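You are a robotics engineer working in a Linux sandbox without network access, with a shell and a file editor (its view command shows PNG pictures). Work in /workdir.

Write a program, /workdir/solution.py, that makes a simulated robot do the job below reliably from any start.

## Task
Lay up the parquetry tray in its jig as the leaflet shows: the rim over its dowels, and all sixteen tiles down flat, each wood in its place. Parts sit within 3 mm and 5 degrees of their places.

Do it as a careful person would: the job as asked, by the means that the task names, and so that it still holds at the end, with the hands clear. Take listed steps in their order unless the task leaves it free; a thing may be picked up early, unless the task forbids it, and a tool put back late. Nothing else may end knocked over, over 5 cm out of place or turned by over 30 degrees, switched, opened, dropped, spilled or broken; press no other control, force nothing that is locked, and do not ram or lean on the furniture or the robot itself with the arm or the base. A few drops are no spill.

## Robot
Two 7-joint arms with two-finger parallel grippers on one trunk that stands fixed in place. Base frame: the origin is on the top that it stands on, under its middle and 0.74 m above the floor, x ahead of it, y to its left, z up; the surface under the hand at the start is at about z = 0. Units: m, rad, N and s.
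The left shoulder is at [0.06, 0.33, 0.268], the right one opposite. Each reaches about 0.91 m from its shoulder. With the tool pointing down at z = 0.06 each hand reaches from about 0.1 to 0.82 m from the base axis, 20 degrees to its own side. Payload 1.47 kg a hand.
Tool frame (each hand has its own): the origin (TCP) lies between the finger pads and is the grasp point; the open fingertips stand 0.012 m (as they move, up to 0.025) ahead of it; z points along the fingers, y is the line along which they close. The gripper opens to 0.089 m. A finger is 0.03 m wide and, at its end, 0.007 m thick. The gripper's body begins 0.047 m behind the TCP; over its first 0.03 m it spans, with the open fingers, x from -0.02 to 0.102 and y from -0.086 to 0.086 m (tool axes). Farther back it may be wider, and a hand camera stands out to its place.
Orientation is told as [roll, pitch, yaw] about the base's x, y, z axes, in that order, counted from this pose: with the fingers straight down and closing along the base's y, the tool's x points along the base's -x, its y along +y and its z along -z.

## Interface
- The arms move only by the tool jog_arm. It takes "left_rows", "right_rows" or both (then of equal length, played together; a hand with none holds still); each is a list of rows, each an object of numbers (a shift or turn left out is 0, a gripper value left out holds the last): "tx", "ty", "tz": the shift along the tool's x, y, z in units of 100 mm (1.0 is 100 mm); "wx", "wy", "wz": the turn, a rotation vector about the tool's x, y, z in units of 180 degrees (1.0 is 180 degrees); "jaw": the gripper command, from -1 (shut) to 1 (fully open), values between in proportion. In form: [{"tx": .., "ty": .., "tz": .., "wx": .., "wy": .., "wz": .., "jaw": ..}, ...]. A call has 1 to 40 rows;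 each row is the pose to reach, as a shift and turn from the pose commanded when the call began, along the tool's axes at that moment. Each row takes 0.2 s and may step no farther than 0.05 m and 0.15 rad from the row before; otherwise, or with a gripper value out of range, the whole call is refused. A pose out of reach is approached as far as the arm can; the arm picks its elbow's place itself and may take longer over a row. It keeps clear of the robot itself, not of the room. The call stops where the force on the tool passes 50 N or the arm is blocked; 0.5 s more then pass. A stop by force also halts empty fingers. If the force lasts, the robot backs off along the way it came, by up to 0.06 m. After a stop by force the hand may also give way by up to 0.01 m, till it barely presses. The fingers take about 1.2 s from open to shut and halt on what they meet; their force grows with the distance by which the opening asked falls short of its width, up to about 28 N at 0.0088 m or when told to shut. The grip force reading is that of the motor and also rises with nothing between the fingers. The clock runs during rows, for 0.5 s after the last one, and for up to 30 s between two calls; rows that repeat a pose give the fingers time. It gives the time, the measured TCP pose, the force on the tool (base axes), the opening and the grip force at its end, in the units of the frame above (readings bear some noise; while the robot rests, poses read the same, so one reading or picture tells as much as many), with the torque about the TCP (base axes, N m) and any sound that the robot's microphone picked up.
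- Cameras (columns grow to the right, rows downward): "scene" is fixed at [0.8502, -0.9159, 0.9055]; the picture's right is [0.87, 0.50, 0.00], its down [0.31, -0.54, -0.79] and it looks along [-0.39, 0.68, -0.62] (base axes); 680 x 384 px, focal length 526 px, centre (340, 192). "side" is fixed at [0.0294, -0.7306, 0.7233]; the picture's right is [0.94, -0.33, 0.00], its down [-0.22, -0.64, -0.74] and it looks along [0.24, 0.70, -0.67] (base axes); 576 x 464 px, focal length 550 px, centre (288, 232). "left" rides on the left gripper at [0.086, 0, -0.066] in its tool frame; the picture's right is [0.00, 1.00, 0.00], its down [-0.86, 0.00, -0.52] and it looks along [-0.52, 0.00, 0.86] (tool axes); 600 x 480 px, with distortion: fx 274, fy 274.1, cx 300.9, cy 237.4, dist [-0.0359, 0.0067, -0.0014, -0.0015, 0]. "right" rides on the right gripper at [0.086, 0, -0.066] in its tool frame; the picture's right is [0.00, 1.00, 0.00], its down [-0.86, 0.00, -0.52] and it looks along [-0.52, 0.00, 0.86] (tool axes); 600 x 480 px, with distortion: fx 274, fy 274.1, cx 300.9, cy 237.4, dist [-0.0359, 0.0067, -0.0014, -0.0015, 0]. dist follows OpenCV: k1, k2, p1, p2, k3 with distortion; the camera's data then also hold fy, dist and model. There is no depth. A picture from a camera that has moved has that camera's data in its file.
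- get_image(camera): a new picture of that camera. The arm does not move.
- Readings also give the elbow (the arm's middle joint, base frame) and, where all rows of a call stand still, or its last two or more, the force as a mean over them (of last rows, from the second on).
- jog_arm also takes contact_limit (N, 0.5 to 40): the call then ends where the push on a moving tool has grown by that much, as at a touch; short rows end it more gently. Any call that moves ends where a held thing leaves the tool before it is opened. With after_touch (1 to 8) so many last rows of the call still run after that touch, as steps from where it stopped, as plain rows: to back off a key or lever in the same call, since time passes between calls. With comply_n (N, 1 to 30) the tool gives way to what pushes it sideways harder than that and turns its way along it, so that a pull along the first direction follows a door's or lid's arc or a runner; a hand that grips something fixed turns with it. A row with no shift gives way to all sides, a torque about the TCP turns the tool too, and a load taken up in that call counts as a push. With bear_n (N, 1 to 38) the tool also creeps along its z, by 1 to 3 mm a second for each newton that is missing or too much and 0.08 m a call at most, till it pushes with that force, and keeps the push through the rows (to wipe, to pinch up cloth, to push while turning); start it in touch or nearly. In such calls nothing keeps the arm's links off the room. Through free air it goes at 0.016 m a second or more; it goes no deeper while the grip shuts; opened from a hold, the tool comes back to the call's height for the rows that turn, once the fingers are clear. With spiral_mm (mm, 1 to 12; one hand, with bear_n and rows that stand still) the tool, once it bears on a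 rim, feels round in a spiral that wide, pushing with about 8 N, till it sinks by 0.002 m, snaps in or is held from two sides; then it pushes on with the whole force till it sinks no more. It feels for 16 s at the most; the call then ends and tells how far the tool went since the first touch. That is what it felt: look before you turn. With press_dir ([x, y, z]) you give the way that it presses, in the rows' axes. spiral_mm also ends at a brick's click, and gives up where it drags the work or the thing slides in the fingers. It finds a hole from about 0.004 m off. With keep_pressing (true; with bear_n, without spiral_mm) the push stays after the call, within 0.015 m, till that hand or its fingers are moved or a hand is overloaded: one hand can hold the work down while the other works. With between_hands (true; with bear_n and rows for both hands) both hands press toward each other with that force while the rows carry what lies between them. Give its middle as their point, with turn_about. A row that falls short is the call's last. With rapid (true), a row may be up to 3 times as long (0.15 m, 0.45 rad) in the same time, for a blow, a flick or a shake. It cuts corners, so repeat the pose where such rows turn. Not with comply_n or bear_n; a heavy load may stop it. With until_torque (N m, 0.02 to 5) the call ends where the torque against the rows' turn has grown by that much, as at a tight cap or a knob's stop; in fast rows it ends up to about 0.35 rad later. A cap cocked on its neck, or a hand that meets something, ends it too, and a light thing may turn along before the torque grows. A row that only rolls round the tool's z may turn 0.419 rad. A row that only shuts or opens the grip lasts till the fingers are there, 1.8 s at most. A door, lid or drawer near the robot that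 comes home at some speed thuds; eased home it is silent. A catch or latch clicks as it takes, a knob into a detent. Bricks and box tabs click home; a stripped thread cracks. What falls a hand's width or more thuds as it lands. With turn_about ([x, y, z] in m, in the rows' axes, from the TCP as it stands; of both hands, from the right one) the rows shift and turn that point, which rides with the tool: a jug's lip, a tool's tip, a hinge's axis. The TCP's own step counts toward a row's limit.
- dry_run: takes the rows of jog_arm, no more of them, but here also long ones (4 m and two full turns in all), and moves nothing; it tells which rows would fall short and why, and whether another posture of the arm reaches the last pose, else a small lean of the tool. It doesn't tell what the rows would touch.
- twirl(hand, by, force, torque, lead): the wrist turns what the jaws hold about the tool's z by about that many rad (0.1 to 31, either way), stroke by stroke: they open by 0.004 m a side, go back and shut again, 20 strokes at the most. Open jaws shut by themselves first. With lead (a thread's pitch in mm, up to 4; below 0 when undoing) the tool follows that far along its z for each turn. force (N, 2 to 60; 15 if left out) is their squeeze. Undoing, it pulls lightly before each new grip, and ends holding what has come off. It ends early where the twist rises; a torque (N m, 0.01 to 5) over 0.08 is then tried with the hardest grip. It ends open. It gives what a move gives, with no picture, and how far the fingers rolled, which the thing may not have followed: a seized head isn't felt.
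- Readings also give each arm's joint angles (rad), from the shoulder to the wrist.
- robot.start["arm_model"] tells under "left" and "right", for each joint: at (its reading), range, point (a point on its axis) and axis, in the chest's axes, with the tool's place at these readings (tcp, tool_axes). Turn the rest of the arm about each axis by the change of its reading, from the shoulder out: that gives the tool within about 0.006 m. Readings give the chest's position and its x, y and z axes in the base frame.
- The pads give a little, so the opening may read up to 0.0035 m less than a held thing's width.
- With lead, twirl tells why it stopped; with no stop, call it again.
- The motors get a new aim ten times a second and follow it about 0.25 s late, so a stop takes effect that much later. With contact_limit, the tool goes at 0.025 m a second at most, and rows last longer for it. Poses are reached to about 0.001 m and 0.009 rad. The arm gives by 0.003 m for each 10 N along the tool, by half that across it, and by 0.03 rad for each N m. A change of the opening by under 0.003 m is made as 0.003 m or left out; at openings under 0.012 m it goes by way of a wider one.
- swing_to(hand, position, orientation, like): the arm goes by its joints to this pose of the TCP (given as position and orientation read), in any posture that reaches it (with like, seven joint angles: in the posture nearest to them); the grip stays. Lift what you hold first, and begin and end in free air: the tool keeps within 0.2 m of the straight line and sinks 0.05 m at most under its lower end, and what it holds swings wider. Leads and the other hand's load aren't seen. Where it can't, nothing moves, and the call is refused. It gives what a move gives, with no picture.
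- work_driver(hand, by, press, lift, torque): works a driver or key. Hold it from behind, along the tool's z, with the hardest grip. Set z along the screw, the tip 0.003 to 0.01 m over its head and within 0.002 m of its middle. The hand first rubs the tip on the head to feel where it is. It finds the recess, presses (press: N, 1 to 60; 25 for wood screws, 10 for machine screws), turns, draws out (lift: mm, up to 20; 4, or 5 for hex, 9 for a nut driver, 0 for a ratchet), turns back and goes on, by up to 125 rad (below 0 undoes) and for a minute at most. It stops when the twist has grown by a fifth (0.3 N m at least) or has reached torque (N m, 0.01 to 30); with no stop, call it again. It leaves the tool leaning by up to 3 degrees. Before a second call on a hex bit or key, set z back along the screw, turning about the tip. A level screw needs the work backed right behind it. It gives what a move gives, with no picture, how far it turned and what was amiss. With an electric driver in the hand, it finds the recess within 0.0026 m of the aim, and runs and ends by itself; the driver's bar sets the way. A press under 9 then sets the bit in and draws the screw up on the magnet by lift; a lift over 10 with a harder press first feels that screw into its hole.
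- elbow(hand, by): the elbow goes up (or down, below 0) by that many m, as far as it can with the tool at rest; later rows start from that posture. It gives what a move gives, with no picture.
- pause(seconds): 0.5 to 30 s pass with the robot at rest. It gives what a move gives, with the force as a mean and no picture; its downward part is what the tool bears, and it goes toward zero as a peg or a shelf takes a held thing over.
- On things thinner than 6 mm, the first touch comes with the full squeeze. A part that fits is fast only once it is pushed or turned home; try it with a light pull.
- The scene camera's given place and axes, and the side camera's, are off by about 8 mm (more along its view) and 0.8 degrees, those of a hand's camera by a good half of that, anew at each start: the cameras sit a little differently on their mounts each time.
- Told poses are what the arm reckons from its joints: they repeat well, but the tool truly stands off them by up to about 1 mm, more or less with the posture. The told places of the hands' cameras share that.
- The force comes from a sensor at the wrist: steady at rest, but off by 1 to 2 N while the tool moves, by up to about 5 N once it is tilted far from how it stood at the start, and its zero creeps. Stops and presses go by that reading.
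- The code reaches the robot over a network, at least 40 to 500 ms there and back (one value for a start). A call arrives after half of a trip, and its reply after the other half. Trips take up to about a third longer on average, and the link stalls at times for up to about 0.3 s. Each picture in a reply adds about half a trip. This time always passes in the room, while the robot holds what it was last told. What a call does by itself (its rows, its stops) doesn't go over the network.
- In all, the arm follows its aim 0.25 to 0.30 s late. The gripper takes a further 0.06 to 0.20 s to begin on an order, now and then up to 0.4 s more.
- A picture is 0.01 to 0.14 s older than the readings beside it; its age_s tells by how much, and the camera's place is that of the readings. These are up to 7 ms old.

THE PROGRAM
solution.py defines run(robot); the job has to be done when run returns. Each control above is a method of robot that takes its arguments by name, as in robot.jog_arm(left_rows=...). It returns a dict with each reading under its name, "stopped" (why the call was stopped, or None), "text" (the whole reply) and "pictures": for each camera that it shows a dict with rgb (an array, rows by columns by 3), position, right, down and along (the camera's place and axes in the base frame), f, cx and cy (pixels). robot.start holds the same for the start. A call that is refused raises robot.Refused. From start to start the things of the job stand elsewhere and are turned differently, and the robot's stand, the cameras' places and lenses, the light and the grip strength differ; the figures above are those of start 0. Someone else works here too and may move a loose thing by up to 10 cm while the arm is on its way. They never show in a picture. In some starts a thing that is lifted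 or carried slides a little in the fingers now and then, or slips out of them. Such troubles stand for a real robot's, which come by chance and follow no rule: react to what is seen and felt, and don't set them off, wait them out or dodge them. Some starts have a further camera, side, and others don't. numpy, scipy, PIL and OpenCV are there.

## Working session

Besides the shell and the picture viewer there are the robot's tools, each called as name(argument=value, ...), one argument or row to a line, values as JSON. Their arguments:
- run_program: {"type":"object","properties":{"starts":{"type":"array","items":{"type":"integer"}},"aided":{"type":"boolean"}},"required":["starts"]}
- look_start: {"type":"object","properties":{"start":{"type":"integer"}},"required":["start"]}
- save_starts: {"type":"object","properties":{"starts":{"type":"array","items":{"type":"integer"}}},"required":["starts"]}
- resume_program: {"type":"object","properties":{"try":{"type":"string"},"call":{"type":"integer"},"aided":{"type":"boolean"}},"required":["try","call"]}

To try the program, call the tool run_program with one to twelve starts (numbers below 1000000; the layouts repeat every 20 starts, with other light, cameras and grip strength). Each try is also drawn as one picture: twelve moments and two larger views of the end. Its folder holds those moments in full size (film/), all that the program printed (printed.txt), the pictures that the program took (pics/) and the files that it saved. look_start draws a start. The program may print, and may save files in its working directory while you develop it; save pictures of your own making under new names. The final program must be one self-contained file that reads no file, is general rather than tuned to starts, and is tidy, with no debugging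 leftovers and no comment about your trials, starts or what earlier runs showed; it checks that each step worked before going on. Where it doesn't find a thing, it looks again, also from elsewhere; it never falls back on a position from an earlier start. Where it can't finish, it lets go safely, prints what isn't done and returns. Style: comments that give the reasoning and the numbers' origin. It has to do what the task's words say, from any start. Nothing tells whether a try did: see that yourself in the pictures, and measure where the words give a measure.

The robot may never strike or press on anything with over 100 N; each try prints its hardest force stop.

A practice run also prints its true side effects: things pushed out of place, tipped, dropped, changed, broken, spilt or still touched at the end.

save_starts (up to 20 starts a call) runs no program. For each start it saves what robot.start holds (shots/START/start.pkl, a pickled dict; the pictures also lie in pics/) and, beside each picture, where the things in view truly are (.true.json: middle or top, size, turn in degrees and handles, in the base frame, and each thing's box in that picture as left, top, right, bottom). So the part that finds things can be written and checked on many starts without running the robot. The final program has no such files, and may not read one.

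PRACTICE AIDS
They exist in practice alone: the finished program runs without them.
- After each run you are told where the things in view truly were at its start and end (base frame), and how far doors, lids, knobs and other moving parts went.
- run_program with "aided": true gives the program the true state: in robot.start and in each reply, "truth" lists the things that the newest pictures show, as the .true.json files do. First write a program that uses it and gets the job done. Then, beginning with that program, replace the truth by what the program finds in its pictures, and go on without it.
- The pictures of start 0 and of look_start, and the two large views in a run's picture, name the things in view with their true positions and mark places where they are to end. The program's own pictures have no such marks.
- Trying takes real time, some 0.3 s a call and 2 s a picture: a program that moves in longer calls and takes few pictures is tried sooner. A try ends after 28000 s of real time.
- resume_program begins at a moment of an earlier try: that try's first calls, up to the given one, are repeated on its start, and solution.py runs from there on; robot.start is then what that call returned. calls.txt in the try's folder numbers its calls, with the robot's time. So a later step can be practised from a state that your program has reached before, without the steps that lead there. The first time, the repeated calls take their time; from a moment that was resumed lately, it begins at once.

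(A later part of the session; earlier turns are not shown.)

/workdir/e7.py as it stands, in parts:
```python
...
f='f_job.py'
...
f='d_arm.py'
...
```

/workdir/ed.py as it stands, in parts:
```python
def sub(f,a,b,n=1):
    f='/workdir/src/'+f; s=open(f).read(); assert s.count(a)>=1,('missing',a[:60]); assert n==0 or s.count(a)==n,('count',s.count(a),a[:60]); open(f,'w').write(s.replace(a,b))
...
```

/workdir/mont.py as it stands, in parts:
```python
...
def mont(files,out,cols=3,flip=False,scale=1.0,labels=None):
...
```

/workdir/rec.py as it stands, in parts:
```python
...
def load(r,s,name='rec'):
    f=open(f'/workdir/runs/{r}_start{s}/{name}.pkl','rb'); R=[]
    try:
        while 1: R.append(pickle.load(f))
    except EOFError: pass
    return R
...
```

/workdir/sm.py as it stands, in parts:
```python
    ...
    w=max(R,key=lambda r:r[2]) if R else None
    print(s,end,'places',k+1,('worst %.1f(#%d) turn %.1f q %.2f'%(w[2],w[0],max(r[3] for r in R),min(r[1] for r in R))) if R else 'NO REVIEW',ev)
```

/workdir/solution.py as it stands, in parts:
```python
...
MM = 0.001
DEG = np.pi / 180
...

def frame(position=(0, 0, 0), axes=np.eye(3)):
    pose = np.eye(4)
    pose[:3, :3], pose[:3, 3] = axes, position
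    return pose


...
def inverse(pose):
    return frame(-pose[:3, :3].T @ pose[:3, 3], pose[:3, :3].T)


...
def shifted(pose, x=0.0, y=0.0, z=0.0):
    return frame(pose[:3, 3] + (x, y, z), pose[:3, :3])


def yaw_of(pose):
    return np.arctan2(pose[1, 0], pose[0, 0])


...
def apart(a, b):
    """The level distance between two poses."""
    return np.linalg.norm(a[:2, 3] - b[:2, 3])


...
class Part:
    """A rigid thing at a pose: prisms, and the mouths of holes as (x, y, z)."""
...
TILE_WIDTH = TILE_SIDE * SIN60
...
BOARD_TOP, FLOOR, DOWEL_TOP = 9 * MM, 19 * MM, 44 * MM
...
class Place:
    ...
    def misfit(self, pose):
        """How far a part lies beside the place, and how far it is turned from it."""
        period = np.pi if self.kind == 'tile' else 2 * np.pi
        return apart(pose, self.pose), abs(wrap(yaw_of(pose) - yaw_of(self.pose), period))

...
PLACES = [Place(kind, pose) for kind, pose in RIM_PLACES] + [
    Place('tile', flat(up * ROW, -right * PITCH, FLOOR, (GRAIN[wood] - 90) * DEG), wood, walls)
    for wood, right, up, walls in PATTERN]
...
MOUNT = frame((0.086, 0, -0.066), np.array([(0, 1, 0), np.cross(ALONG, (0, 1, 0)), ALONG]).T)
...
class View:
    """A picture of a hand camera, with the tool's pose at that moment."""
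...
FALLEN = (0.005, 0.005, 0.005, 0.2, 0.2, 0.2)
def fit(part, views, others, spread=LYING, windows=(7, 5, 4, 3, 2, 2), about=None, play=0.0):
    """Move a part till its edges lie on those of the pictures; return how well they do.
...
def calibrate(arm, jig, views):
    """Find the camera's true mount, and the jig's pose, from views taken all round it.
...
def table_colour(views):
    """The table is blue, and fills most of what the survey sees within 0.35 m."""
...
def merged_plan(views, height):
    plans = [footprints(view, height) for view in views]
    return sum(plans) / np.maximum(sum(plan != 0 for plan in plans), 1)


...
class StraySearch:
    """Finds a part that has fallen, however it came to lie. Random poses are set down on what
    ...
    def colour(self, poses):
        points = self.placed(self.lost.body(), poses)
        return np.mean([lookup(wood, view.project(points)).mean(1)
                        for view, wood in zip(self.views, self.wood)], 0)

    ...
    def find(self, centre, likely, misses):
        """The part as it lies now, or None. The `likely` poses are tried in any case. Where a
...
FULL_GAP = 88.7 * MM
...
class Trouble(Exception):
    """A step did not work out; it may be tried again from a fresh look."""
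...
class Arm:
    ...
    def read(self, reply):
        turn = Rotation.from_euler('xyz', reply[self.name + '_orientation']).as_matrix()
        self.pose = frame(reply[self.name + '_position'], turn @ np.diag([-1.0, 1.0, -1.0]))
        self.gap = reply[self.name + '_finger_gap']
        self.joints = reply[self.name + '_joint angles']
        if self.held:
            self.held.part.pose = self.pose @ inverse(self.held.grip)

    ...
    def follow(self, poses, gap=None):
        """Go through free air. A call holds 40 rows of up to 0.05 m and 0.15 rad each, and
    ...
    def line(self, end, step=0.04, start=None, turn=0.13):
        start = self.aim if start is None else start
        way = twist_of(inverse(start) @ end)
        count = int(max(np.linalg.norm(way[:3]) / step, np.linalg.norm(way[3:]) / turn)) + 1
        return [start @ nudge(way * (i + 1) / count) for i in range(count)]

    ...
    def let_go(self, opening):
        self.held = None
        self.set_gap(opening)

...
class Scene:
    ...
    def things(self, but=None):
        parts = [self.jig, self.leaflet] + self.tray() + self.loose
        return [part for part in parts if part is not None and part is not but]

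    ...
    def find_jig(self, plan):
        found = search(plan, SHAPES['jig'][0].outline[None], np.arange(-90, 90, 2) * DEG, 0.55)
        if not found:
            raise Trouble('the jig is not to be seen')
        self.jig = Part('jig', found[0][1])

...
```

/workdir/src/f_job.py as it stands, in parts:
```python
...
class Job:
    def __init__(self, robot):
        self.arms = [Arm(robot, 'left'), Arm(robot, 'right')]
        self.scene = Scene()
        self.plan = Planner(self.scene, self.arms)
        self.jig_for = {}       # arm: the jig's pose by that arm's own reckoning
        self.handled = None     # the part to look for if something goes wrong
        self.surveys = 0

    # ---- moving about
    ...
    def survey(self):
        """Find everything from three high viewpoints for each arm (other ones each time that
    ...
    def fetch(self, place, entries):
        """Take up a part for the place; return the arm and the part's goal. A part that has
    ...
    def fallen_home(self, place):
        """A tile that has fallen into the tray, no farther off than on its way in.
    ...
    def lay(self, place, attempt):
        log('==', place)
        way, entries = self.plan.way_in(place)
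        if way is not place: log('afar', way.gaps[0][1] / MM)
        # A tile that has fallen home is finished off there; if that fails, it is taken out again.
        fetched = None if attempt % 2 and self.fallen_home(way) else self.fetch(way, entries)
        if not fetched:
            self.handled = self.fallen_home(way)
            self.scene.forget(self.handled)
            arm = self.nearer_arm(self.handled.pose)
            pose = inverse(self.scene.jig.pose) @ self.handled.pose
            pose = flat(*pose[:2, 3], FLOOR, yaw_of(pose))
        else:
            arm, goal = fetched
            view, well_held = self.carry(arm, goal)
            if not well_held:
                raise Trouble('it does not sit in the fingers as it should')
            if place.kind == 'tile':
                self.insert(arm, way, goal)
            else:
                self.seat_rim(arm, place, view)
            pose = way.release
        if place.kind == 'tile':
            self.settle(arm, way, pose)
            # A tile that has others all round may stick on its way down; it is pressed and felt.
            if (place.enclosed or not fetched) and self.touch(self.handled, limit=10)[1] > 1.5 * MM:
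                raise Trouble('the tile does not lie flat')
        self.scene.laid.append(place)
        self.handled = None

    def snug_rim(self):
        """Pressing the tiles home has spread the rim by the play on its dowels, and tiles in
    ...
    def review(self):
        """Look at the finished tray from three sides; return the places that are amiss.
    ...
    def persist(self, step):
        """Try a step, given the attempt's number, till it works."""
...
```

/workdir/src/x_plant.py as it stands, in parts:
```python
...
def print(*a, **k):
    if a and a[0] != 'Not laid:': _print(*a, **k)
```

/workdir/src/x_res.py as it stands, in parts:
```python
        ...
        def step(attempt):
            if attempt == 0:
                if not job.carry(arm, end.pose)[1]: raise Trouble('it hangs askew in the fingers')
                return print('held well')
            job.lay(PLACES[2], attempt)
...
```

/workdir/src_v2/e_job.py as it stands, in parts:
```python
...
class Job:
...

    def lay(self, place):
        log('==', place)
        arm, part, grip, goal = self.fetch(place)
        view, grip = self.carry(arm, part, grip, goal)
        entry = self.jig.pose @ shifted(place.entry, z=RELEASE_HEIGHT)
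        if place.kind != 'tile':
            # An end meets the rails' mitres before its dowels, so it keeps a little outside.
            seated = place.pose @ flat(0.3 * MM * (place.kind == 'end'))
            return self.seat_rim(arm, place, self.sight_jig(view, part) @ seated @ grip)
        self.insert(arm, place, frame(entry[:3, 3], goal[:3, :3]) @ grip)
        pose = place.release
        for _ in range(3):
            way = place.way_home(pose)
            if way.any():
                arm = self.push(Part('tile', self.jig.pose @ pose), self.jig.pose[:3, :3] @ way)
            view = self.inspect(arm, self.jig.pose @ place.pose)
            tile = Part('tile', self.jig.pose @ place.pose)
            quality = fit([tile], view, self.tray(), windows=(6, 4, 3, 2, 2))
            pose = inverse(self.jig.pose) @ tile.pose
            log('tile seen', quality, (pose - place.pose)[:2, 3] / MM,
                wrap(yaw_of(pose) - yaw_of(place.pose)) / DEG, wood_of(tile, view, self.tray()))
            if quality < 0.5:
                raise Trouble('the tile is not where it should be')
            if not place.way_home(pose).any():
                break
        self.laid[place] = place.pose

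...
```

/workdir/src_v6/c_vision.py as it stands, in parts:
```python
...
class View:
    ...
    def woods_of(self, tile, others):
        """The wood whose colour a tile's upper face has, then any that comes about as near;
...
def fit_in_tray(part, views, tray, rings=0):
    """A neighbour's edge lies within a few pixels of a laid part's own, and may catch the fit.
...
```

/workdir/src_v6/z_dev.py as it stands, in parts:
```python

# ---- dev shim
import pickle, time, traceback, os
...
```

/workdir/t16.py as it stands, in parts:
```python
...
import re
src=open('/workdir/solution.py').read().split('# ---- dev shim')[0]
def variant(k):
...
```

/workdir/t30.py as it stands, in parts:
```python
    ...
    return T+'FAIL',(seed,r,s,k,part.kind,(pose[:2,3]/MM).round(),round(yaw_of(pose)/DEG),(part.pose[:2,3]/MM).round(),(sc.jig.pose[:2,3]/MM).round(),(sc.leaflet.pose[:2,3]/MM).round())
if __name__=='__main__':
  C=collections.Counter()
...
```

View /workdir/pics/a.png

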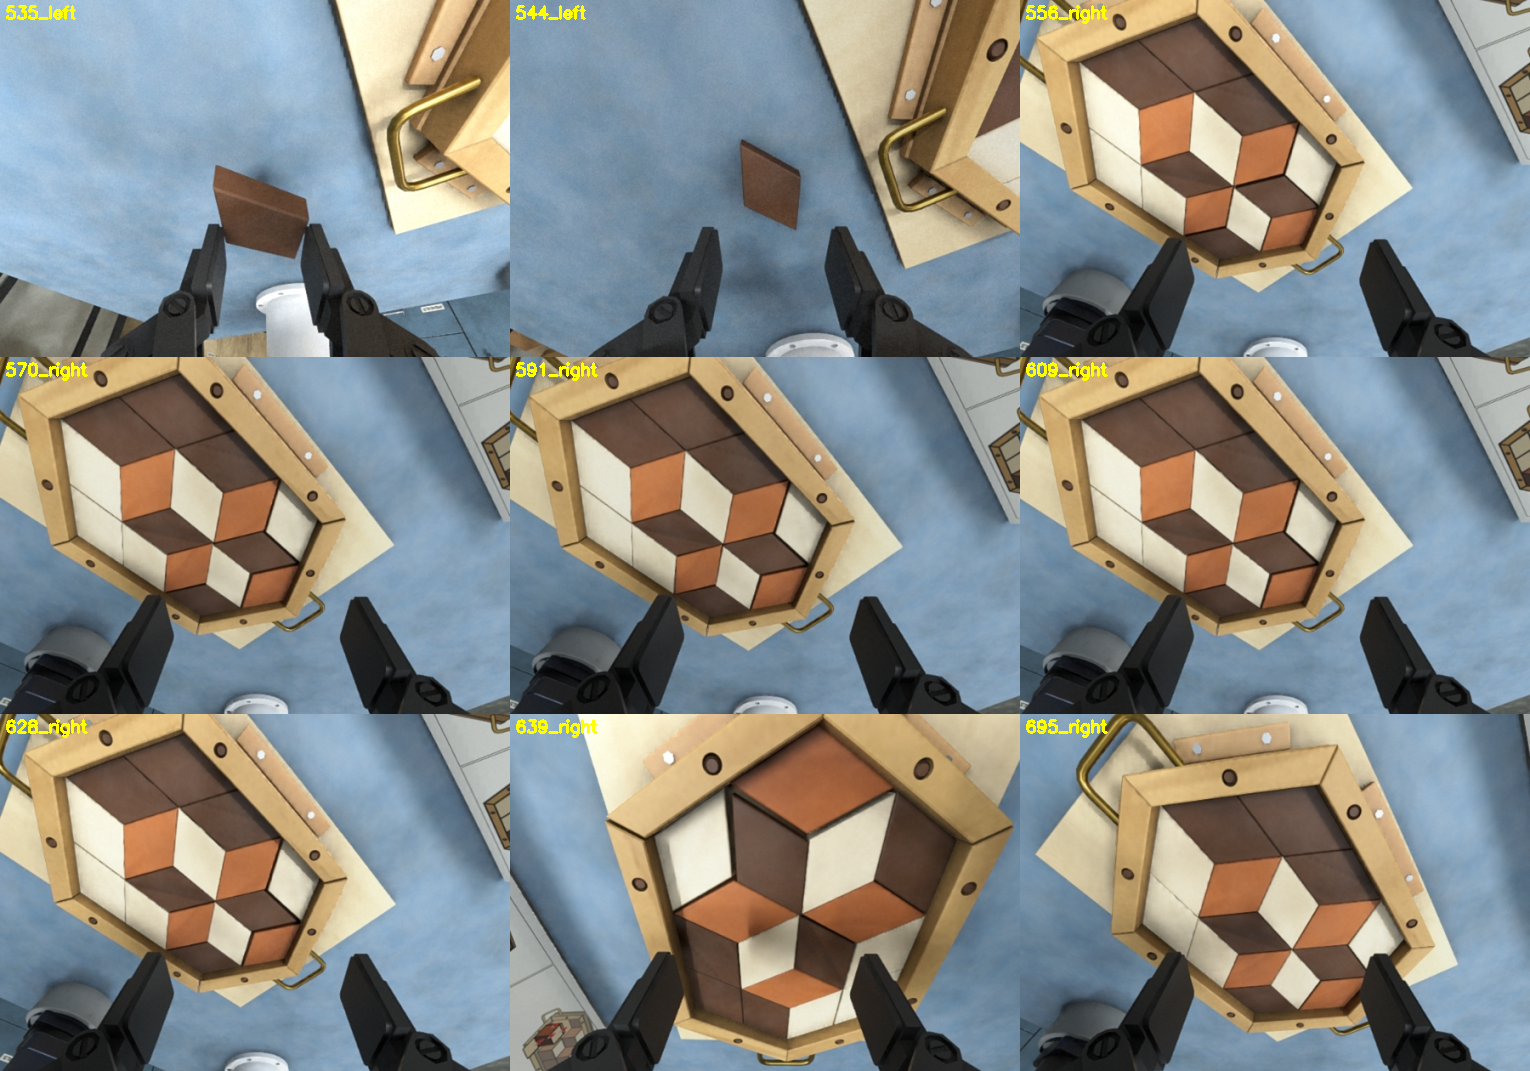

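```bash
cd /workdir && cat > t50.py <<'E'
# offline: rebuild views of a final-build run from the pictures' json
import sys,glob,json,types,time
exec(open('/workdir/solution.py').read().split('# ---- dev shim')[0])
def log(*a,**k): pass
np.set_printoptions(precision=2,suppress=True,linewidth=200)
def files(run):
    return sorted((f for f in glob.glob(f'/workdir/runs/{run}/pics/*.png') if '/000_' not in f),key=lambda f:int(f.split('/')[-1].split('_')[0]))
ARMS={}
def view(f,gap=FULL_GAP):
    p=json.load(open(f[:-4]+'.json')); p['rgb']=cv2.imread(f)[...,::-1]
    name='left' if 'left' in f.split('/')[-1] else 'right'
    a=ARMS.setdefault(name,types.SimpleNamespace(name=name,mount=MOUNT,table=None))
    a.pose=frame(p['position'],np.array([p['right'],p['down'],p['along']]).T)@inverse(MOUNT); a.gap=gap
    v=View(p,a); v.raw=p['rgb']; return v
def setup(run):
    ARMS.clear(); F=files(run); V=[view(f) for f in F[:12]]; sc=Scene()
    for n,a in ARMS.items(): a.table=table_colour([v for v in V[:6] if v.arm is a])
    sc.find_jig(merged_plan(V[:6],BOARD_TOP)); J={}
    for n in ('right','left'):
        a=ARMS[n]; q=calibrate(a,sc.jig,[v for v in V[6:] if v.arm is a]+[v for v in V[:6] if v.arm is a]); J[n]=sc.jig.pose
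    return F,sc,J
if __name__=='__main__':
    run='033_start610'; F,sc,J=setup(run); print({n:(j[:3,3]*1e3,yaw_of(j)/DEG) for n,j in J.items()})
    sc.jig.pose=J['right']; sc.laid=PLACES[:-1]; pl=PLACES[-1]
    for ns in ((554,556,558),(568,570,572),(588,591,593),(607,609,611),(625,628,630)):
        V=[view(f'runs/{run}/pics/{n}_right.png') for n in ns]
        lost=Part('tile',sc.jig.pose@pl.pose,'walnut')
        S=StraySearch(lost,V,sc.things()); part=S.find(lost.pose,[sc.jig.pose@pl.pose],[])
        pose=inverse(sc.jig.pose)@part.pose
        h=Part('tile',sc.jig.pose@pl.pose,'walnut'); q=fit(h,V,sc.things(),FALLEN,(4,3,2,2))
        print(ns,'found',(pose-pl.pose)[:3,3]*1e3,'tilt %.1f'%(part.tilt/DEG),'turn %.1f'%(pl.misfit(pose)[1]/DEG),'| from home',q,(inverse(sc.jig.pose)@h.pose-pl.pose)[:3,3]*1e3,'%.1f'%(h.tilt/DEG),S.colour(h.pose[None]))
E
time python3 t50.py
```

```text
{'right': (array([308.62,   0.19,   0.  ]), np.float64(-0.01722105674865857)), 'left': (array([308.95,  -0.99,   0.  ]), np.float64(0.025719399859882953))}
(554, 556, 558) found [-0.11  0.23  3.64] tilt 9.4 turn 1.1 | from home 0.7232142857142857 [-0.11  0.23  3.64] 9.4 [1.]
(568, 570, 572) found [-0.01  1.68  3.02] tilt 6.2 turn 1.2 | from home 0.8099173553719008 [-0.01  1.68  3.02] 6.2 [1.]
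(588, 591, 593) found [-2.2   3.13  0.35] tilt 2.3 turn 0.2 | from home 0.8076923076923077 [-0.45  1.39  3.18] 7.7 [1.]
(607, 609, 611) found [0.17 2.02 5.13] tilt 2.6 turn 0.8 | from home 0.768595041322314 [-0.43  1.87  3.43] 7.8 [1.]
(625, 628, 630) found [-2.29  3.89 -0.05] tilt 1.7 turn 0.2 | from home 0.6615384615384615 [-0.67  1.79  3.12] 8.8 [1.]
real	0m28.384s
user	0m30.367s
sys	0m1.418s
```

```bash
cd /workdir && cat > t51.py <<'E'
import sys
from t50 import *
from multiprocessing import Pool
def one(run):
    F,sc,J=setup(run); V=[view(f) for f in F[-3:]]; sc.jig.pose=J[V[0].arm.name]; sc.laid=list(PLACES)
    out=[]
    for i,pl in enumerate(PLACES):
        tray=sc.tray(); p=tray[i]; q=fit_in_tray(p,V,tray); s,t=pl.misfit(inverse(sc.jig.pose)@p.pose)
        w=[x[0] for x in (v.woods_of(p,tray) for v in V) if x] if p.kind=='tile' else []
        out.append((pl.wood,s*1e3,t/DEG,q,p.kind!='tile' or (bool(w) and max(set(w),key=w.count)==pl.wood)))
    ch=[o for o in out if o[0]=='cherry']
    return '%s cherry mm %s turn<=%.1f | all: mm<=%.1f turn<=%.1f woods ok %d/20'%(run,' '.join('%.1f'%o[1] for o in ch),max(o[2] for o in ch),max(o[1] for o in out),max(o[2] for o in out),sum(o[4] for o in out)),V[1].raw[:420,:,::-1]
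if __name__=='__main__':
    runs=sorted(r.split('/')[-1] for r in glob.glob(f'runs/{sys.argv[1]}_start*'))
    with Pool(4) as P: R=P.map(one,runs)
    for r,_ in R: print(r)
    from mont import mont
    mont([np.ascontiguousarray(i) for _,i in R],'pics/a.png',4,scale=0.62,labels=[r[-3:] for r in runs])
E
time OMP_NUM_THREADS=1 python3 t51.py 033; grep -n "attempt" src/*.py; grep -n -A12 "def fallen_home" src/f_job.py
```

```text
033_start600 cherry mm 1.0 0.9 1.3 1.5 turn<=0.8 | all: mm<=1.9 turn<=1.8 woods ok 20/20
033_start601 cherry mm 1.0 1.6 1.7 1.0 turn<=1.0 | all: mm<=2.3 turn<=1.1 woods ok 20/20
033_start602 cherry mm 0.8 1.8 1.4 0.9 turn<=0.8 | all: mm<=1.8 turn<=1.4 woods ok 20/20
033_start604 cherry mm 1.0 1.9 1.5 1.0 turn<=0.7 | all: mm<=1.9 turn<=1.2 woods ok 20/20
033_start606 cherry mm 0.9 1.7 1.3 0.9 turn<=0.9 | all: mm<=2.0 turn<=0.9 woods ok 20/20
033_start608 cherry mm 0.9 0.8 1.5 1.3 turn<=0.8 | all: mm<=2.5 turn<=1.2 woods ok 20/20
033_start610 cherry mm 0.6 0.8 0.5 0.4 turn<=1.4 | all: mm<=2.1 turn<=1.4 woods ok 20/20
033_start611 cherry mm 0.7 1.2 1.7 1.1 turn<=1.3 | all: mm<=2.3 turn<=1.3 woods ok 20/20
033_start613 cherry mm 0.8 1.6 1.6 0.7 turn<=1.1 | all: mm<=2.0 turn<=1.3 woods ok 20/20
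033_start614 cherry mm 0.8 1.2 1.4 1.4 turn<=1.2 | all: mm<=1.4 turn<=1.2 woods ok 20/20
033_start617 cherry mm 0.9 1.7 1.3 1.7 turn<=1.1 | all: mm<=2.1 turn<=1.1 woods ok 20/20
033_start619 cherry mm 1.1 1.9 1.7 1.2 turn<=0.9 | all: mm<=2.2 turn<=2.2 woods ok 20/20
src/f_job.py:443:    def lay(self, place, attempt):
src/f_job.py:448:        fetched = None if attempt % 2 and self.fallen_home(way) else self.fetch(way, entries)
src/f_job.py:522:        """Try a step, given the attempt's number, till it works."""
src/f_job.py:523:        for attempt in range(ATTEMPTS):
src/f_job.py:525:                if attempt:
src/f_job.py:530:                return step(attempt)
src/f_job.py:533:                if attempt == ATTEMPTS - 1:
src/f_job.py:552:        job.persist(lambda attempt: job.survey())
src/f_job.py:555:        job.persist(lambda attempt: job.snug_rim())
src/f_job.py:556:        amiss = job.persist(lambda attempt: job.review())
src/x_plant.py:4:def _lay2(self, place, attempt):
src/x_plant.py:21:    return _lay(self, place, attempt)
src/x_res.py:21:        def step(attempt):
src/x_res.py:22:            if attempt == 0:
src/x_res.py:25:            job.lay(PLACES[2], attempt)
src/x_res.py:32:        job.persist(lambda attempt: job.snug_rim()); print(job.review())
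src/x_rim.py:5:def _lay2(self, place, attempt):
src/x_rim.py:8:    return _lay(self, place, attempt)
432:    def fallen_home(self, place):
433-        """A tile that has fallen into the tray, no farther off than on its way in.
434-        Among other tiles, pictures tell its height and tilt only roughly."""
435-        for tile in self.scene.like(place) if place.kind == 'tile' else ():
436-            pose = inverse(self.scene.jig.pose) @ tile.pose
437-            shift, turn = place.misfit(pose)
438-            if (abs(pose[2, 3] - FLOOR) < 8 * MM and tile.tilt < 10 * DEG and turn < 15 * DEG
439-                    and shift < apart(place.entry, place.pose) + 8 * MM):
440-                return tile
441-        return None
442-
443-    def lay(self, place, attempt):
444-        log('==', place)
real	0m54.670s
user	1m42.995s
sys	0m4.104s
```

View /workdir/pics/a.png

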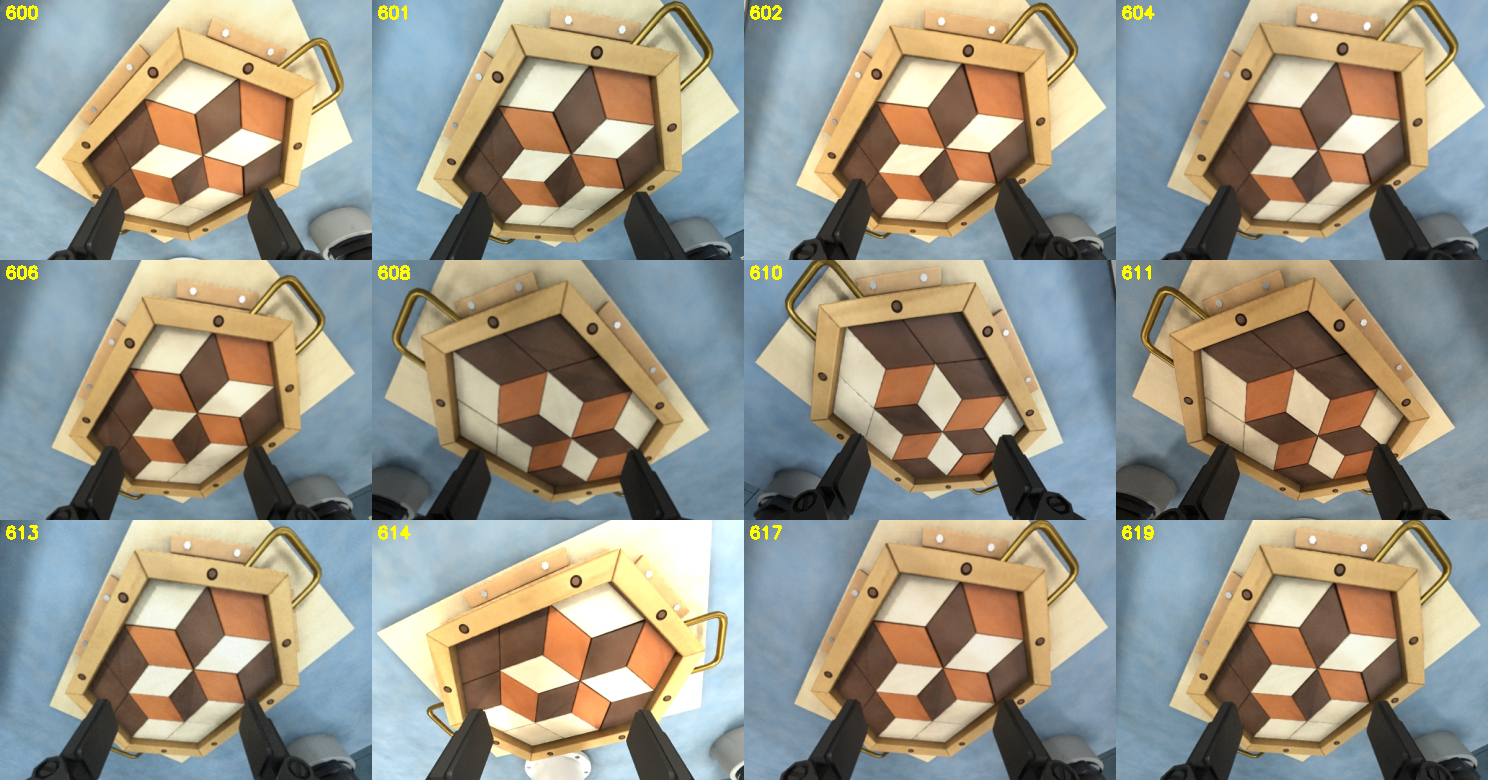

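```bash
cd /workdir && cp -r src src_v7 && python3 - <<'E'
from ed import sub
f='f_job.py'
sub(f,"""        Among other tiles, pictures tell its height and tilt only roughly.\"\"\"
""","""        Among other tiles, pictures tell its height and tilt only roughly, and least well where
        its edges lie along theirs. It is pressed and felt afterwards in any case.\"\"\"
""")
sub(f,"""            if (abs(pose[2, 3] - FLOOR) < 8 * MM and tile.tilt < 10 * DEG and turn < 15 * DEG
                    and shift < apart(place.entry, place.pose) + 8 * MM):
""","""            doubt = 1.6 if shift < 5 * MM else 1
            if (abs(pose[2, 3] - FLOOR) < 8 * MM * doubt and tile.tilt < 10 * DEG * doubt
                    and turn < 15 * DEG and shift < apart(place.entry, place.pose) + 8 * MM):
""")
sub(f,"def lay(self, place, attempt):","def lay(self, place):")
sub(f,"""        fetched = None if attempt % 2 and self.fallen_home(way) else self.fetch(way, entries)
        if not fetched:
            self.handled = self.fallen_home(way)
""","""        failed, self.finishing = self.finishing, False
        fetched = self.fetch(way, entries) if failed or not self.fallen_home(way) else None
        if not fetched:
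            self.handled, self.finishing = self.fallen_home(way), True
""")
sub(f,"""        self.scene.laid.append(place)
        self.handled = None
""","""        self.scene.laid.append(place)
        self.handled, self.finishing = None, False
""")
sub(f,"""        self.surveys = 0
""","""        self.finishing = False  # whether that is a tile that is being eased home where it fell
        self.surveys = 0
""")
sub(f,"Try a step, given the attempt's number, till it works.","Try a step till it works.")
sub(f,"return step(attempt)","return step()")
sub(f,"job.persist(lambda attempt: job.survey())","job.persist(job.survey)")
sub(f,"job.persist(lambda attempt: job.snug_rim())","job.persist(job.snug_rim)")
sub(f,"job.persist(lambda attempt: job.review())","job.persist(job.review)")
E
python3 final.py && cp solution.py final_3.py && diff final_2.py final_3.py; cat src/x_plant.py; cat build.sh
```

```text
unused arg crowding arm
unused arg crowding goal
unused arg hindrance arm
2067 lines
1532a1533
>         self.finishing = False  # whether that is a tile that is being eased home where it fell
1933c1934,1935
<         Among other tiles, pictures tell its height and tilt only roughly."""
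---
>         Among other tiles, pictures tell its height and tilt only roughly, and least well where
>         its edges lie along theirs. It is pressed and felt afterwards in any case."""
1937,1938c1939,1941
<             if (abs(pose[2, 3] - FLOOR) < 8 * MM and tile.tilt < 10 * DEG and turn < 15 * DEG
<                     and shift < apart(place.entry, place.pose) + 8 * MM):
---
>             doubt = 1.6 if shift < 5 * MM else 1
>             if (abs(pose[2, 3] - FLOOR) < 8 * MM * doubt and tile.tilt < 10 * DEG * doubt
>                     and turn < 15 * DEG and shift < apart(place.entry, place.pose) + 8 * MM):
1942c1945
<     def lay(self, place, attempt):
---
>     def lay(self, place):
1945c1948,1949
<         fetched = None if attempt % 2 and self.fallen_home(way) else self.fetch(way, entries)
---
>         failed, self.finishing = self.finishing, False
>         fetched = self.fetch(way, entries) if failed or not self.fallen_home(way) else None
1947c1951
<             self.handled = self.fallen_home(way)
---
>             self.handled, self.finishing = self.fallen_home(way), True
1968c1972
<         self.handled = None
---
>         self.handled, self.finishing = None, False
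2018c2022
<         """Try a step, given the attempt's number, till it works."""
---
>         """Try a step till it works."""
2026c2030
<                 return step(attempt)
---
>                 return step()
2047c2051
<         job.persist(lambda attempt: job.survey())
---
>         job.persist(job.survey)
2050,2051c2054,2055
<         job.persist(lambda attempt: job.snug_rim())
<         amiss = job.persist(lambda attempt: job.review())
---
>         job.persist(job.snug_rim)
>         amiss = job.persist(job.review)

# ---- dev: plant a tile on the board where the handle will be
_lay = Job.lay; _P = dict(rng=np.random.default_rng(int(__import__('time').time() * 1e6) % 2**31))
def _lay2(self, place, attempt):
    k, sc, rng = PLACES.index(place), self.scene, _P['rng']
    if k == 2 and 'pose' not in _P:
        for _ in range(60):
            pose = sc.jig.pose @ flat(rng.choice((1, -1)) * rng.uniform(.025, .06), rng.choice((1, -1)) * rng.uniform(.163, .167), BOARD_TOP, rng.uniform(0, np.pi))
            t = Part('tile', pose, 'maple')
            if clearance(apply(shifted(pose, z=.001), t.skin), sc.things()) < 0.0005 or clearance(apply(shifted(pose, z=.001), t.skin), [sc.jig]) < 0.0009: continue
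            if min(sc.jig.prisms[1].distance(apply(inverse(sc.jig.pose) @ pose, t.skin) * (1, 1, 0) + (0, 0, .014))) < 0.004: continue
            ends = [(c, g, pose) for c, g in grips_of('tile') if clearance(apply(pose @ g, hand_points(0.05)), sc.things()) > 0.001]
            plan = self.plan.direct([p for p in sc.loose if p.wood == 'maple'], ends)
            if plan and self.pick(*plan[1:4]): break
        self.put_down(plan[1], pose); sc.forget(plan[2]); self.handled = None; _P['pose'] = pose
        loc = inverse(sc.jig.pose) @ pose; log('PLANTED', loc[:2, 3] / MM, yaw_of(loc) / DEG)
    if k == 4 and 'hunted' not in _P:
        _P['hunted'] = True; sc.loose = [p for p in sc.loose if p.wood != 'maple' or apart(p.pose, _P['pose']) > 0.0]
        self.hunt(Part('tile', _P['pose'], 'maple'))
    if k == 5: raise Trouble('END OF TEST')
    return _lay(self, place, attempt)
Job.lay = _lay2
_persist = Job.persist
def _persist2(self, step):
    if len(self.scene.laid) == 5: raise Trouble('END OF TEST')
    return _persist(self, step)
Job.persist = _persist2
_print = print
def print(*a, **k):
    if a and a[0] != 'Not laid:': _print(*a, **k)
#!/bin/bash
cd /workdir; cat src/a_geom.py src/b_kit.py src/c_vision.py src/d_arm.py src/e_scene.py src/f_job.py $@ src/z_dev.py > solution.py; python3 -m py_compile solution.py && wc -l solution.py
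```

```bash
cd /workdir && sed -i 's/doubt = 1.6 if shift/doubt = 1.5 if shift/' src/f_job.py && python3 final.py >/dev/null && cp solution.py final_3.py && cat > src/x_drop.py <<'E'

# ---- dev: let some tiles fall just over their places
_insert = Job.insert; _D = set()
def _insert2(self, arm, place, goal):
    k = len(self.scene.laid)
    if k in (10, 18, 19) and k not in _D:
        _D.add(k)
        entry = self.scene.jig.pose @ shifted(place.entry, z=0.032)
        arm.follow(arm.line(frame(entry[:3, 3], goal[:3, :3]) @ arm.held.grip))
        arm.let_go(TILE_WIDTH + 0.01); log('DROPPED', k)
        raise Trouble('dropped on purpose')
    return _insert(self, arm, place, goal)
Job.insert = _insert2
E
./build.sh src/x_drop.py
```

```text
2161 solution.py
```

run_program(
  starts=[610,601,608,614],
  aided=true,
)

```text
start 610: the program ran to its end; ended at 1186 s after 627 calls; force stops 0; side effects: none; picture: runs/034_start610/film.png
truly, at the start (base frame, m): rim rail middle [0.468, 0.078, 0.013], turned -105.0 degrees; rim end middle [0.424, -0.472, 0.013], turned -86.0 degrees; rim rail middle [0.481, -0.108, 0.013], turned -94.0 degrees; rim end middle [0.312, 0.493, 0.013], turned 103.0 degrees; maple tile middle [0.465, 0.242, 0.007], turned -121.0 degrees; maple tile middle [0.386, -0.242, 0.007], turned -61.0 degrees; maple tile middle [0.398, 0.361, 0.007], turned -95.0 degrees; maple tile middle [0.12, -0.122, 0.007], turned -42.0 degrees; maple tile middle [0.307, 0.242, 0.007], turned -120.0 degrees; maple tile middle [0.386, -0.334, 0.007], turned -57.0 degrees; walnut tile middle [0.156, 0.15, 0.007], turned -98.0 degrees; walnut tile middle [0.483, 0.361, 0.007], turned -128.0 degrees; walnut tile middle [0.2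, 0.275, 0.007], turned -80.0 degrees; walnut tile middle [0.307, -0.334, 0.007], turned -62.0 degrees; walnut tile middle [0.512, -0.338, 0.007], turned -53.0 degrees; walnut tile middle [0.386, 0.242, 0.007], turned -119.0 degrees
truly, at the end (base frame, m): rim rail middle [0.405, 0.0, 0.032], turned 90.0 degrees; rim end middle [0.31, -0.12, 0.032], turned -90.0 degrees; rim rail middle [0.214, 0.0, 0.032], turned -90.0 degrees; rim end middle [0.31, 0.12, 0.032], turned 90.0 degrees; maple tile middle [0.374, -0.062, 0.026], turned -120.0 degrees; maple tile middle [0.245, 0.063, 0.026], turned -120.0 degrees; maple tile middle [0.332, 0.012, 0.026], turned -120.0 degrees; maple tile middle [0.288, -0.062, 0.026], turned 60.0 degrees; maple tile middle [0.245, 0.013, 0.026], turned -120.0 degrees; maple tile middle [0.288, 0.088, 0.026], turned 61.0 degrees; walnut tile middle [0.331, -0.062, 0.026], turned -61.0 degrees; walnut tile middle [0.288, 0.013, 0.026], turned 121.0 degrees; walnut tile middle [0.245, -0.062, 0.026], turned -60.0 degrees; walnut tile middle [0.374, 0.063, 0.026], turned -60.0 degrees; walnut tile middle [0.332, 0.088, 0.026], turned 120.0 degrees; walnut tile middle [0.375, 0.012, 0.026], turned -60.0 degrees
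Trying again: the hand met something on its way down
Trying again: dropped on purpose
Trying again: it slipped out of the fingers
Trying again: it slipped out of the fingers
Trying again: dropped on purpose
Trying again: dropped on purpose

start 601: the program ran to its end; ended at 973 s after 583 calls; force stops 0; side effects: none; picture: runs/034_start601/film.png
truly, at the start (base frame, m): rim rail middle [0.482, 0.094, 0.013], turned -77.0 degrees; rim end middle [0.272, -0.492, 0.013], turned -97.0 degrees; rim rail middle [0.483, -0.094, 0.013], turned -80.0 degrees; rim end middle [0.293, 0.459, 0.013], turned 92.0 degrees; maple tile middle [0.465, 0.242, 0.007], turned -121.0 degrees; maple tile middle [0.383, -0.23, 0.007], turned -69.0 degrees; maple tile middle [0.386, 0.334, 0.007], turned -120.0 degrees; maple tile middle [0.217, -0.226, 0.007], turned -83.0 degrees; maple tile middle [0.307, 0.242, 0.007], turned -120.0 degrees; maple tile middle [0.386, -0.334, 0.007], turned -57.0 degrees; walnut tile middle [0.144, 0.236, 0.007], turned -139.0 degrees; walnut tile middle [0.549, 0.262, 0.007], turned -119.0 degrees; walnut tile middle [0.214, 0.337, 0.007], turned -115.0 degrees; walnut tile middle [0.307, -0.334, 0.007], turned -62.0 degrees; walnut tile middle [0.544, -0.342, 0.007], turned -42.0 degrees; walnut tile middle [0.387, 0.242, 0.007], turned -114.0 degrees
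truly, at the end (base frame, m): rim rail middle [0.405, 0.0, 0.032], turned 90.0 degrees; rim end middle [0.31, -0.12, 0.032], turned -90.0 degrees; rim rail middle [0.214, 0.0, 0.032], turned -90.0 degrees; rim end middle [0.309, 0.12, 0.032], turned 90.0 degrees; maple tile middle [0.288, -0.062, 0.026], turned -120.0 degrees; maple tile middle [0.245, 0.063, 0.026], turned -120.0 degrees; maple tile middle [0.331, 0.014, 0.026], turned -120.0 degrees; maple tile middle [0.374, -0.062, 0.026], turned -120.0 degrees; maple tile middle [0.245, 0.013, 0.026], turned -120.0 degrees; maple tile middle [0.288, 0.088, 0.026], turned 60.0 degrees; walnut tile middle [0.331, -0.061, 0.026], turned 120.0 degrees; walnut tile middle [0.288, 0.013, 0.026], turned 120.0 degrees; walnut tile middle [0.245, -0.062, 0.026], turned 120.0 degrees; walnut tile middle [0.374, 0.063, 0.026], turned -60.0 degrees; walnut tile middle [0.331, 0.088, 0.026], turned 120.0 degrees; walnut tile middle [0.374, 0.014, 0.026], turned -60.0 degrees
Trying again: dropped on purpose
Trying again: it slipped out of the fingers
Trying again: it slipped out of the fingers
Trying again: dropped on purpose
Trying again: dropped on purpose

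start 608: the program ran to its end; ended at 1070 s after 554 calls; force stops 0; side effects: none; picture: runs/034_start608/film.png
truly, at the start (base frame, m): rim rail middle [0.476, -0.003, 0.013], turned -92.0 degrees; rim end middle [0.238, -0.566, 0.013], turned -84.0 degrees; rim rail middle [0.481, -0.207, 0.013], turned -89.0 degrees; rim end middle [0.294, 0.356, 0.013], turned 83.0 degrees; maple tile middle [0.465, 0.142, 0.007], turned -121.0 degrees; maple tile middle [0.386, -0.342, 0.007], turned -61.0 degrees; maple tile middle [0.386, 0.234, 0.007], turned -120.0 degrees; maple tile middle [0.194, -0.34, 0.007], turned -70.0 degrees; maple tile middle [0.307, 0.129, 0.007], turned -112.0 degrees; maple tile middle [0.386, -0.434, 0.007], turned -57.0 degrees; walnut tile middle [0.184, 0.111, 0.007], turned -141.0 degrees; walnut tile middle [0.484, 0.248, 0.007], turned -120.0 degrees; walnut tile middle [0.156, 0.229, 0.007], turned -116.0 degrees; walnut tile middle [0.307, -0.434, 0.007], turned -62.0 degrees; walnut tile middle [0.475, -0.449, 0.007], turned -53.0 degrees; walnut tile middle [0.386, 0.142, 0.007], turned -119.0 degrees
truly, at the end (base frame, m): rim rail middle [0.214, -0.099, 0.032], turned -90.0 degrees; rim end middle [0.31, -0.22, 0.032], turned -90.0 degrees; rim rail middle [0.406, -0.099, 0.032], turned 90.0 degrees; rim end middle [0.31, 0.02, 0.032], turned 90.0 degrees; maple tile middle [0.332, -0.086, 0.026], turned -120.0 degrees; maple tile middle [0.245, -0.087, 0.026], turned 60.0 degrees; maple tile middle [0.375, -0.162, 0.026], turned -120.0 degrees; maple tile middle [0.289, -0.161, 0.026], turned 59.0 degrees; maple tile middle [0.245, -0.037, 0.026], turned -120.0 degrees; maple tile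 middle [0.289, -0.012, 0.026], turned 60.0 degrees; walnut tile middle [0.245, -0.161, 0.026], turned -60.0 degrees; walnut tile middle [0.375, -0.086, 0.026], turned -60.0 degrees; walnut tile middle [0.332, -0.161, 0.026], turned -61.0 degrees; walnut tile middle [0.289, -0.086, 0.026], turned 120.0 degrees; walnut tile middle [0.332, -0.012, 0.026], turned 120.0 degrees; walnut tile middle [0.375, -0.037, 0.026], turned 120.0 degrees
Trying again: the hand met something on its way down
Trying again: dropped on purpose
Trying again: dropped on purpose
Trying again: dropped on purpose

start 614: the program ran to its end; ended at 1054 s after 656 calls; force stops 0; side effects: none; picture: runs/034_start614/film.png
truly, at the start (base frame, m): rim rail middle [0.414, 0.332, 0.013], turned -92.0 degrees; rim end middle [0.341, -0.246, 0.013], turned -122.0 degrees; rim rail middle [0.424, 0.146, 0.013], turned -104.0 degrees; rim end middle [0.21, 0.749, 0.013], turned 101.0 degrees; maple tile middle [0.415, 0.492, 0.007], turned -121.0 degrees; maple tile middle [0.336, 0.008, 0.007], turned -61.0 degrees; maple tile middle [0.336, 0.584, 0.007], turned -120.0 degrees; maple tile middle [0.117, 0.034, 0.007], turned -22.0 degrees; maple tile middle [0.257, 0.484, 0.007], turned -117.0 degrees; maple tile middle [0.336, -0.084, 0.007], turned -57.0 degrees; walnut tile middle [0.102, 0.464, 0.007], turned -132.0 degrees; walnut tile middle [0.434, 0.626, 0.007], turned -88.0 degrees; walnut tile middle [0.143, 0.615, 0.007], turned -109.0 degrees; walnut tile middle [0.257, -0.084, 0.007], turned -62.0 degrees; walnut tile middle [0.415, -0.084, 0.007], turned -62.0 degrees; walnut tile middle [0.336, 0.492, 0.007], turned -119.0 degrees
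truly, at the end (base frame, m): rim rail middle [0.356, 0.251, 0.032], turned 90.0 degrees; rim end middle [0.26, 0.13, 0.032], turned -90.0 degrees; rim rail middle [0.165, 0.25, 0.032], turned -90.0 degrees; rim end middle [0.26, 0.37, 0.032], turned 90.0 degrees; maple tile middle [0.239, 0.338, 0.026], turned -120.0 degrees; maple tile middle [0.196, 0.263, 0.026], turned 60.0 degrees; maple tile middle [0.196, 0.313, 0.026], turned -120.0 degrees; maple tile middle [0.239, 0.188, 0.026], turned -119.0 degrees; maple tile middle [0.325, 0.188, 0.026], turned 60.0 degrees; maple tile middle [0.282, 0.264, 0.026], turned 60.0 degrees; walnut tile middle [0.282, 0.188, 0.026], turned 120.0 degrees; walnut tile middle [0.282, 0.338, 0.026], turned 120.0 degrees; walnut tile middle [0.239, 0.264, 0.026], turned 120.0 degrees; walnut tile middle [0.325, 0.313, 0.026], turned -60.0 degrees; walnut tile middle [0.195, 0.188, 0.026], turned -60.0 degrees; walnut tile middle [0.325, 0.264, 0.026], turned 120.0 degrees
Trying again: it slipped out of the fingers
Trying again: it slipped out of the fingers
Trying again: it slipped out of the fingers
Trying again: dropped on purpose
Trying again: the left arm fell short
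Trying again: dropped on purpose
Trying again: dropped on purpose
```

```bash
cd /workdir && python3 final.py && cmp solution.py final_3.py && echo same && grep -c -i -E "dropped on purpose|dev shim|truth|open\(" solution.py
```

```text
unused arg crowding arm
unused arg crowding goal
unused arg hindrance arm
2067 lines
same
0
```

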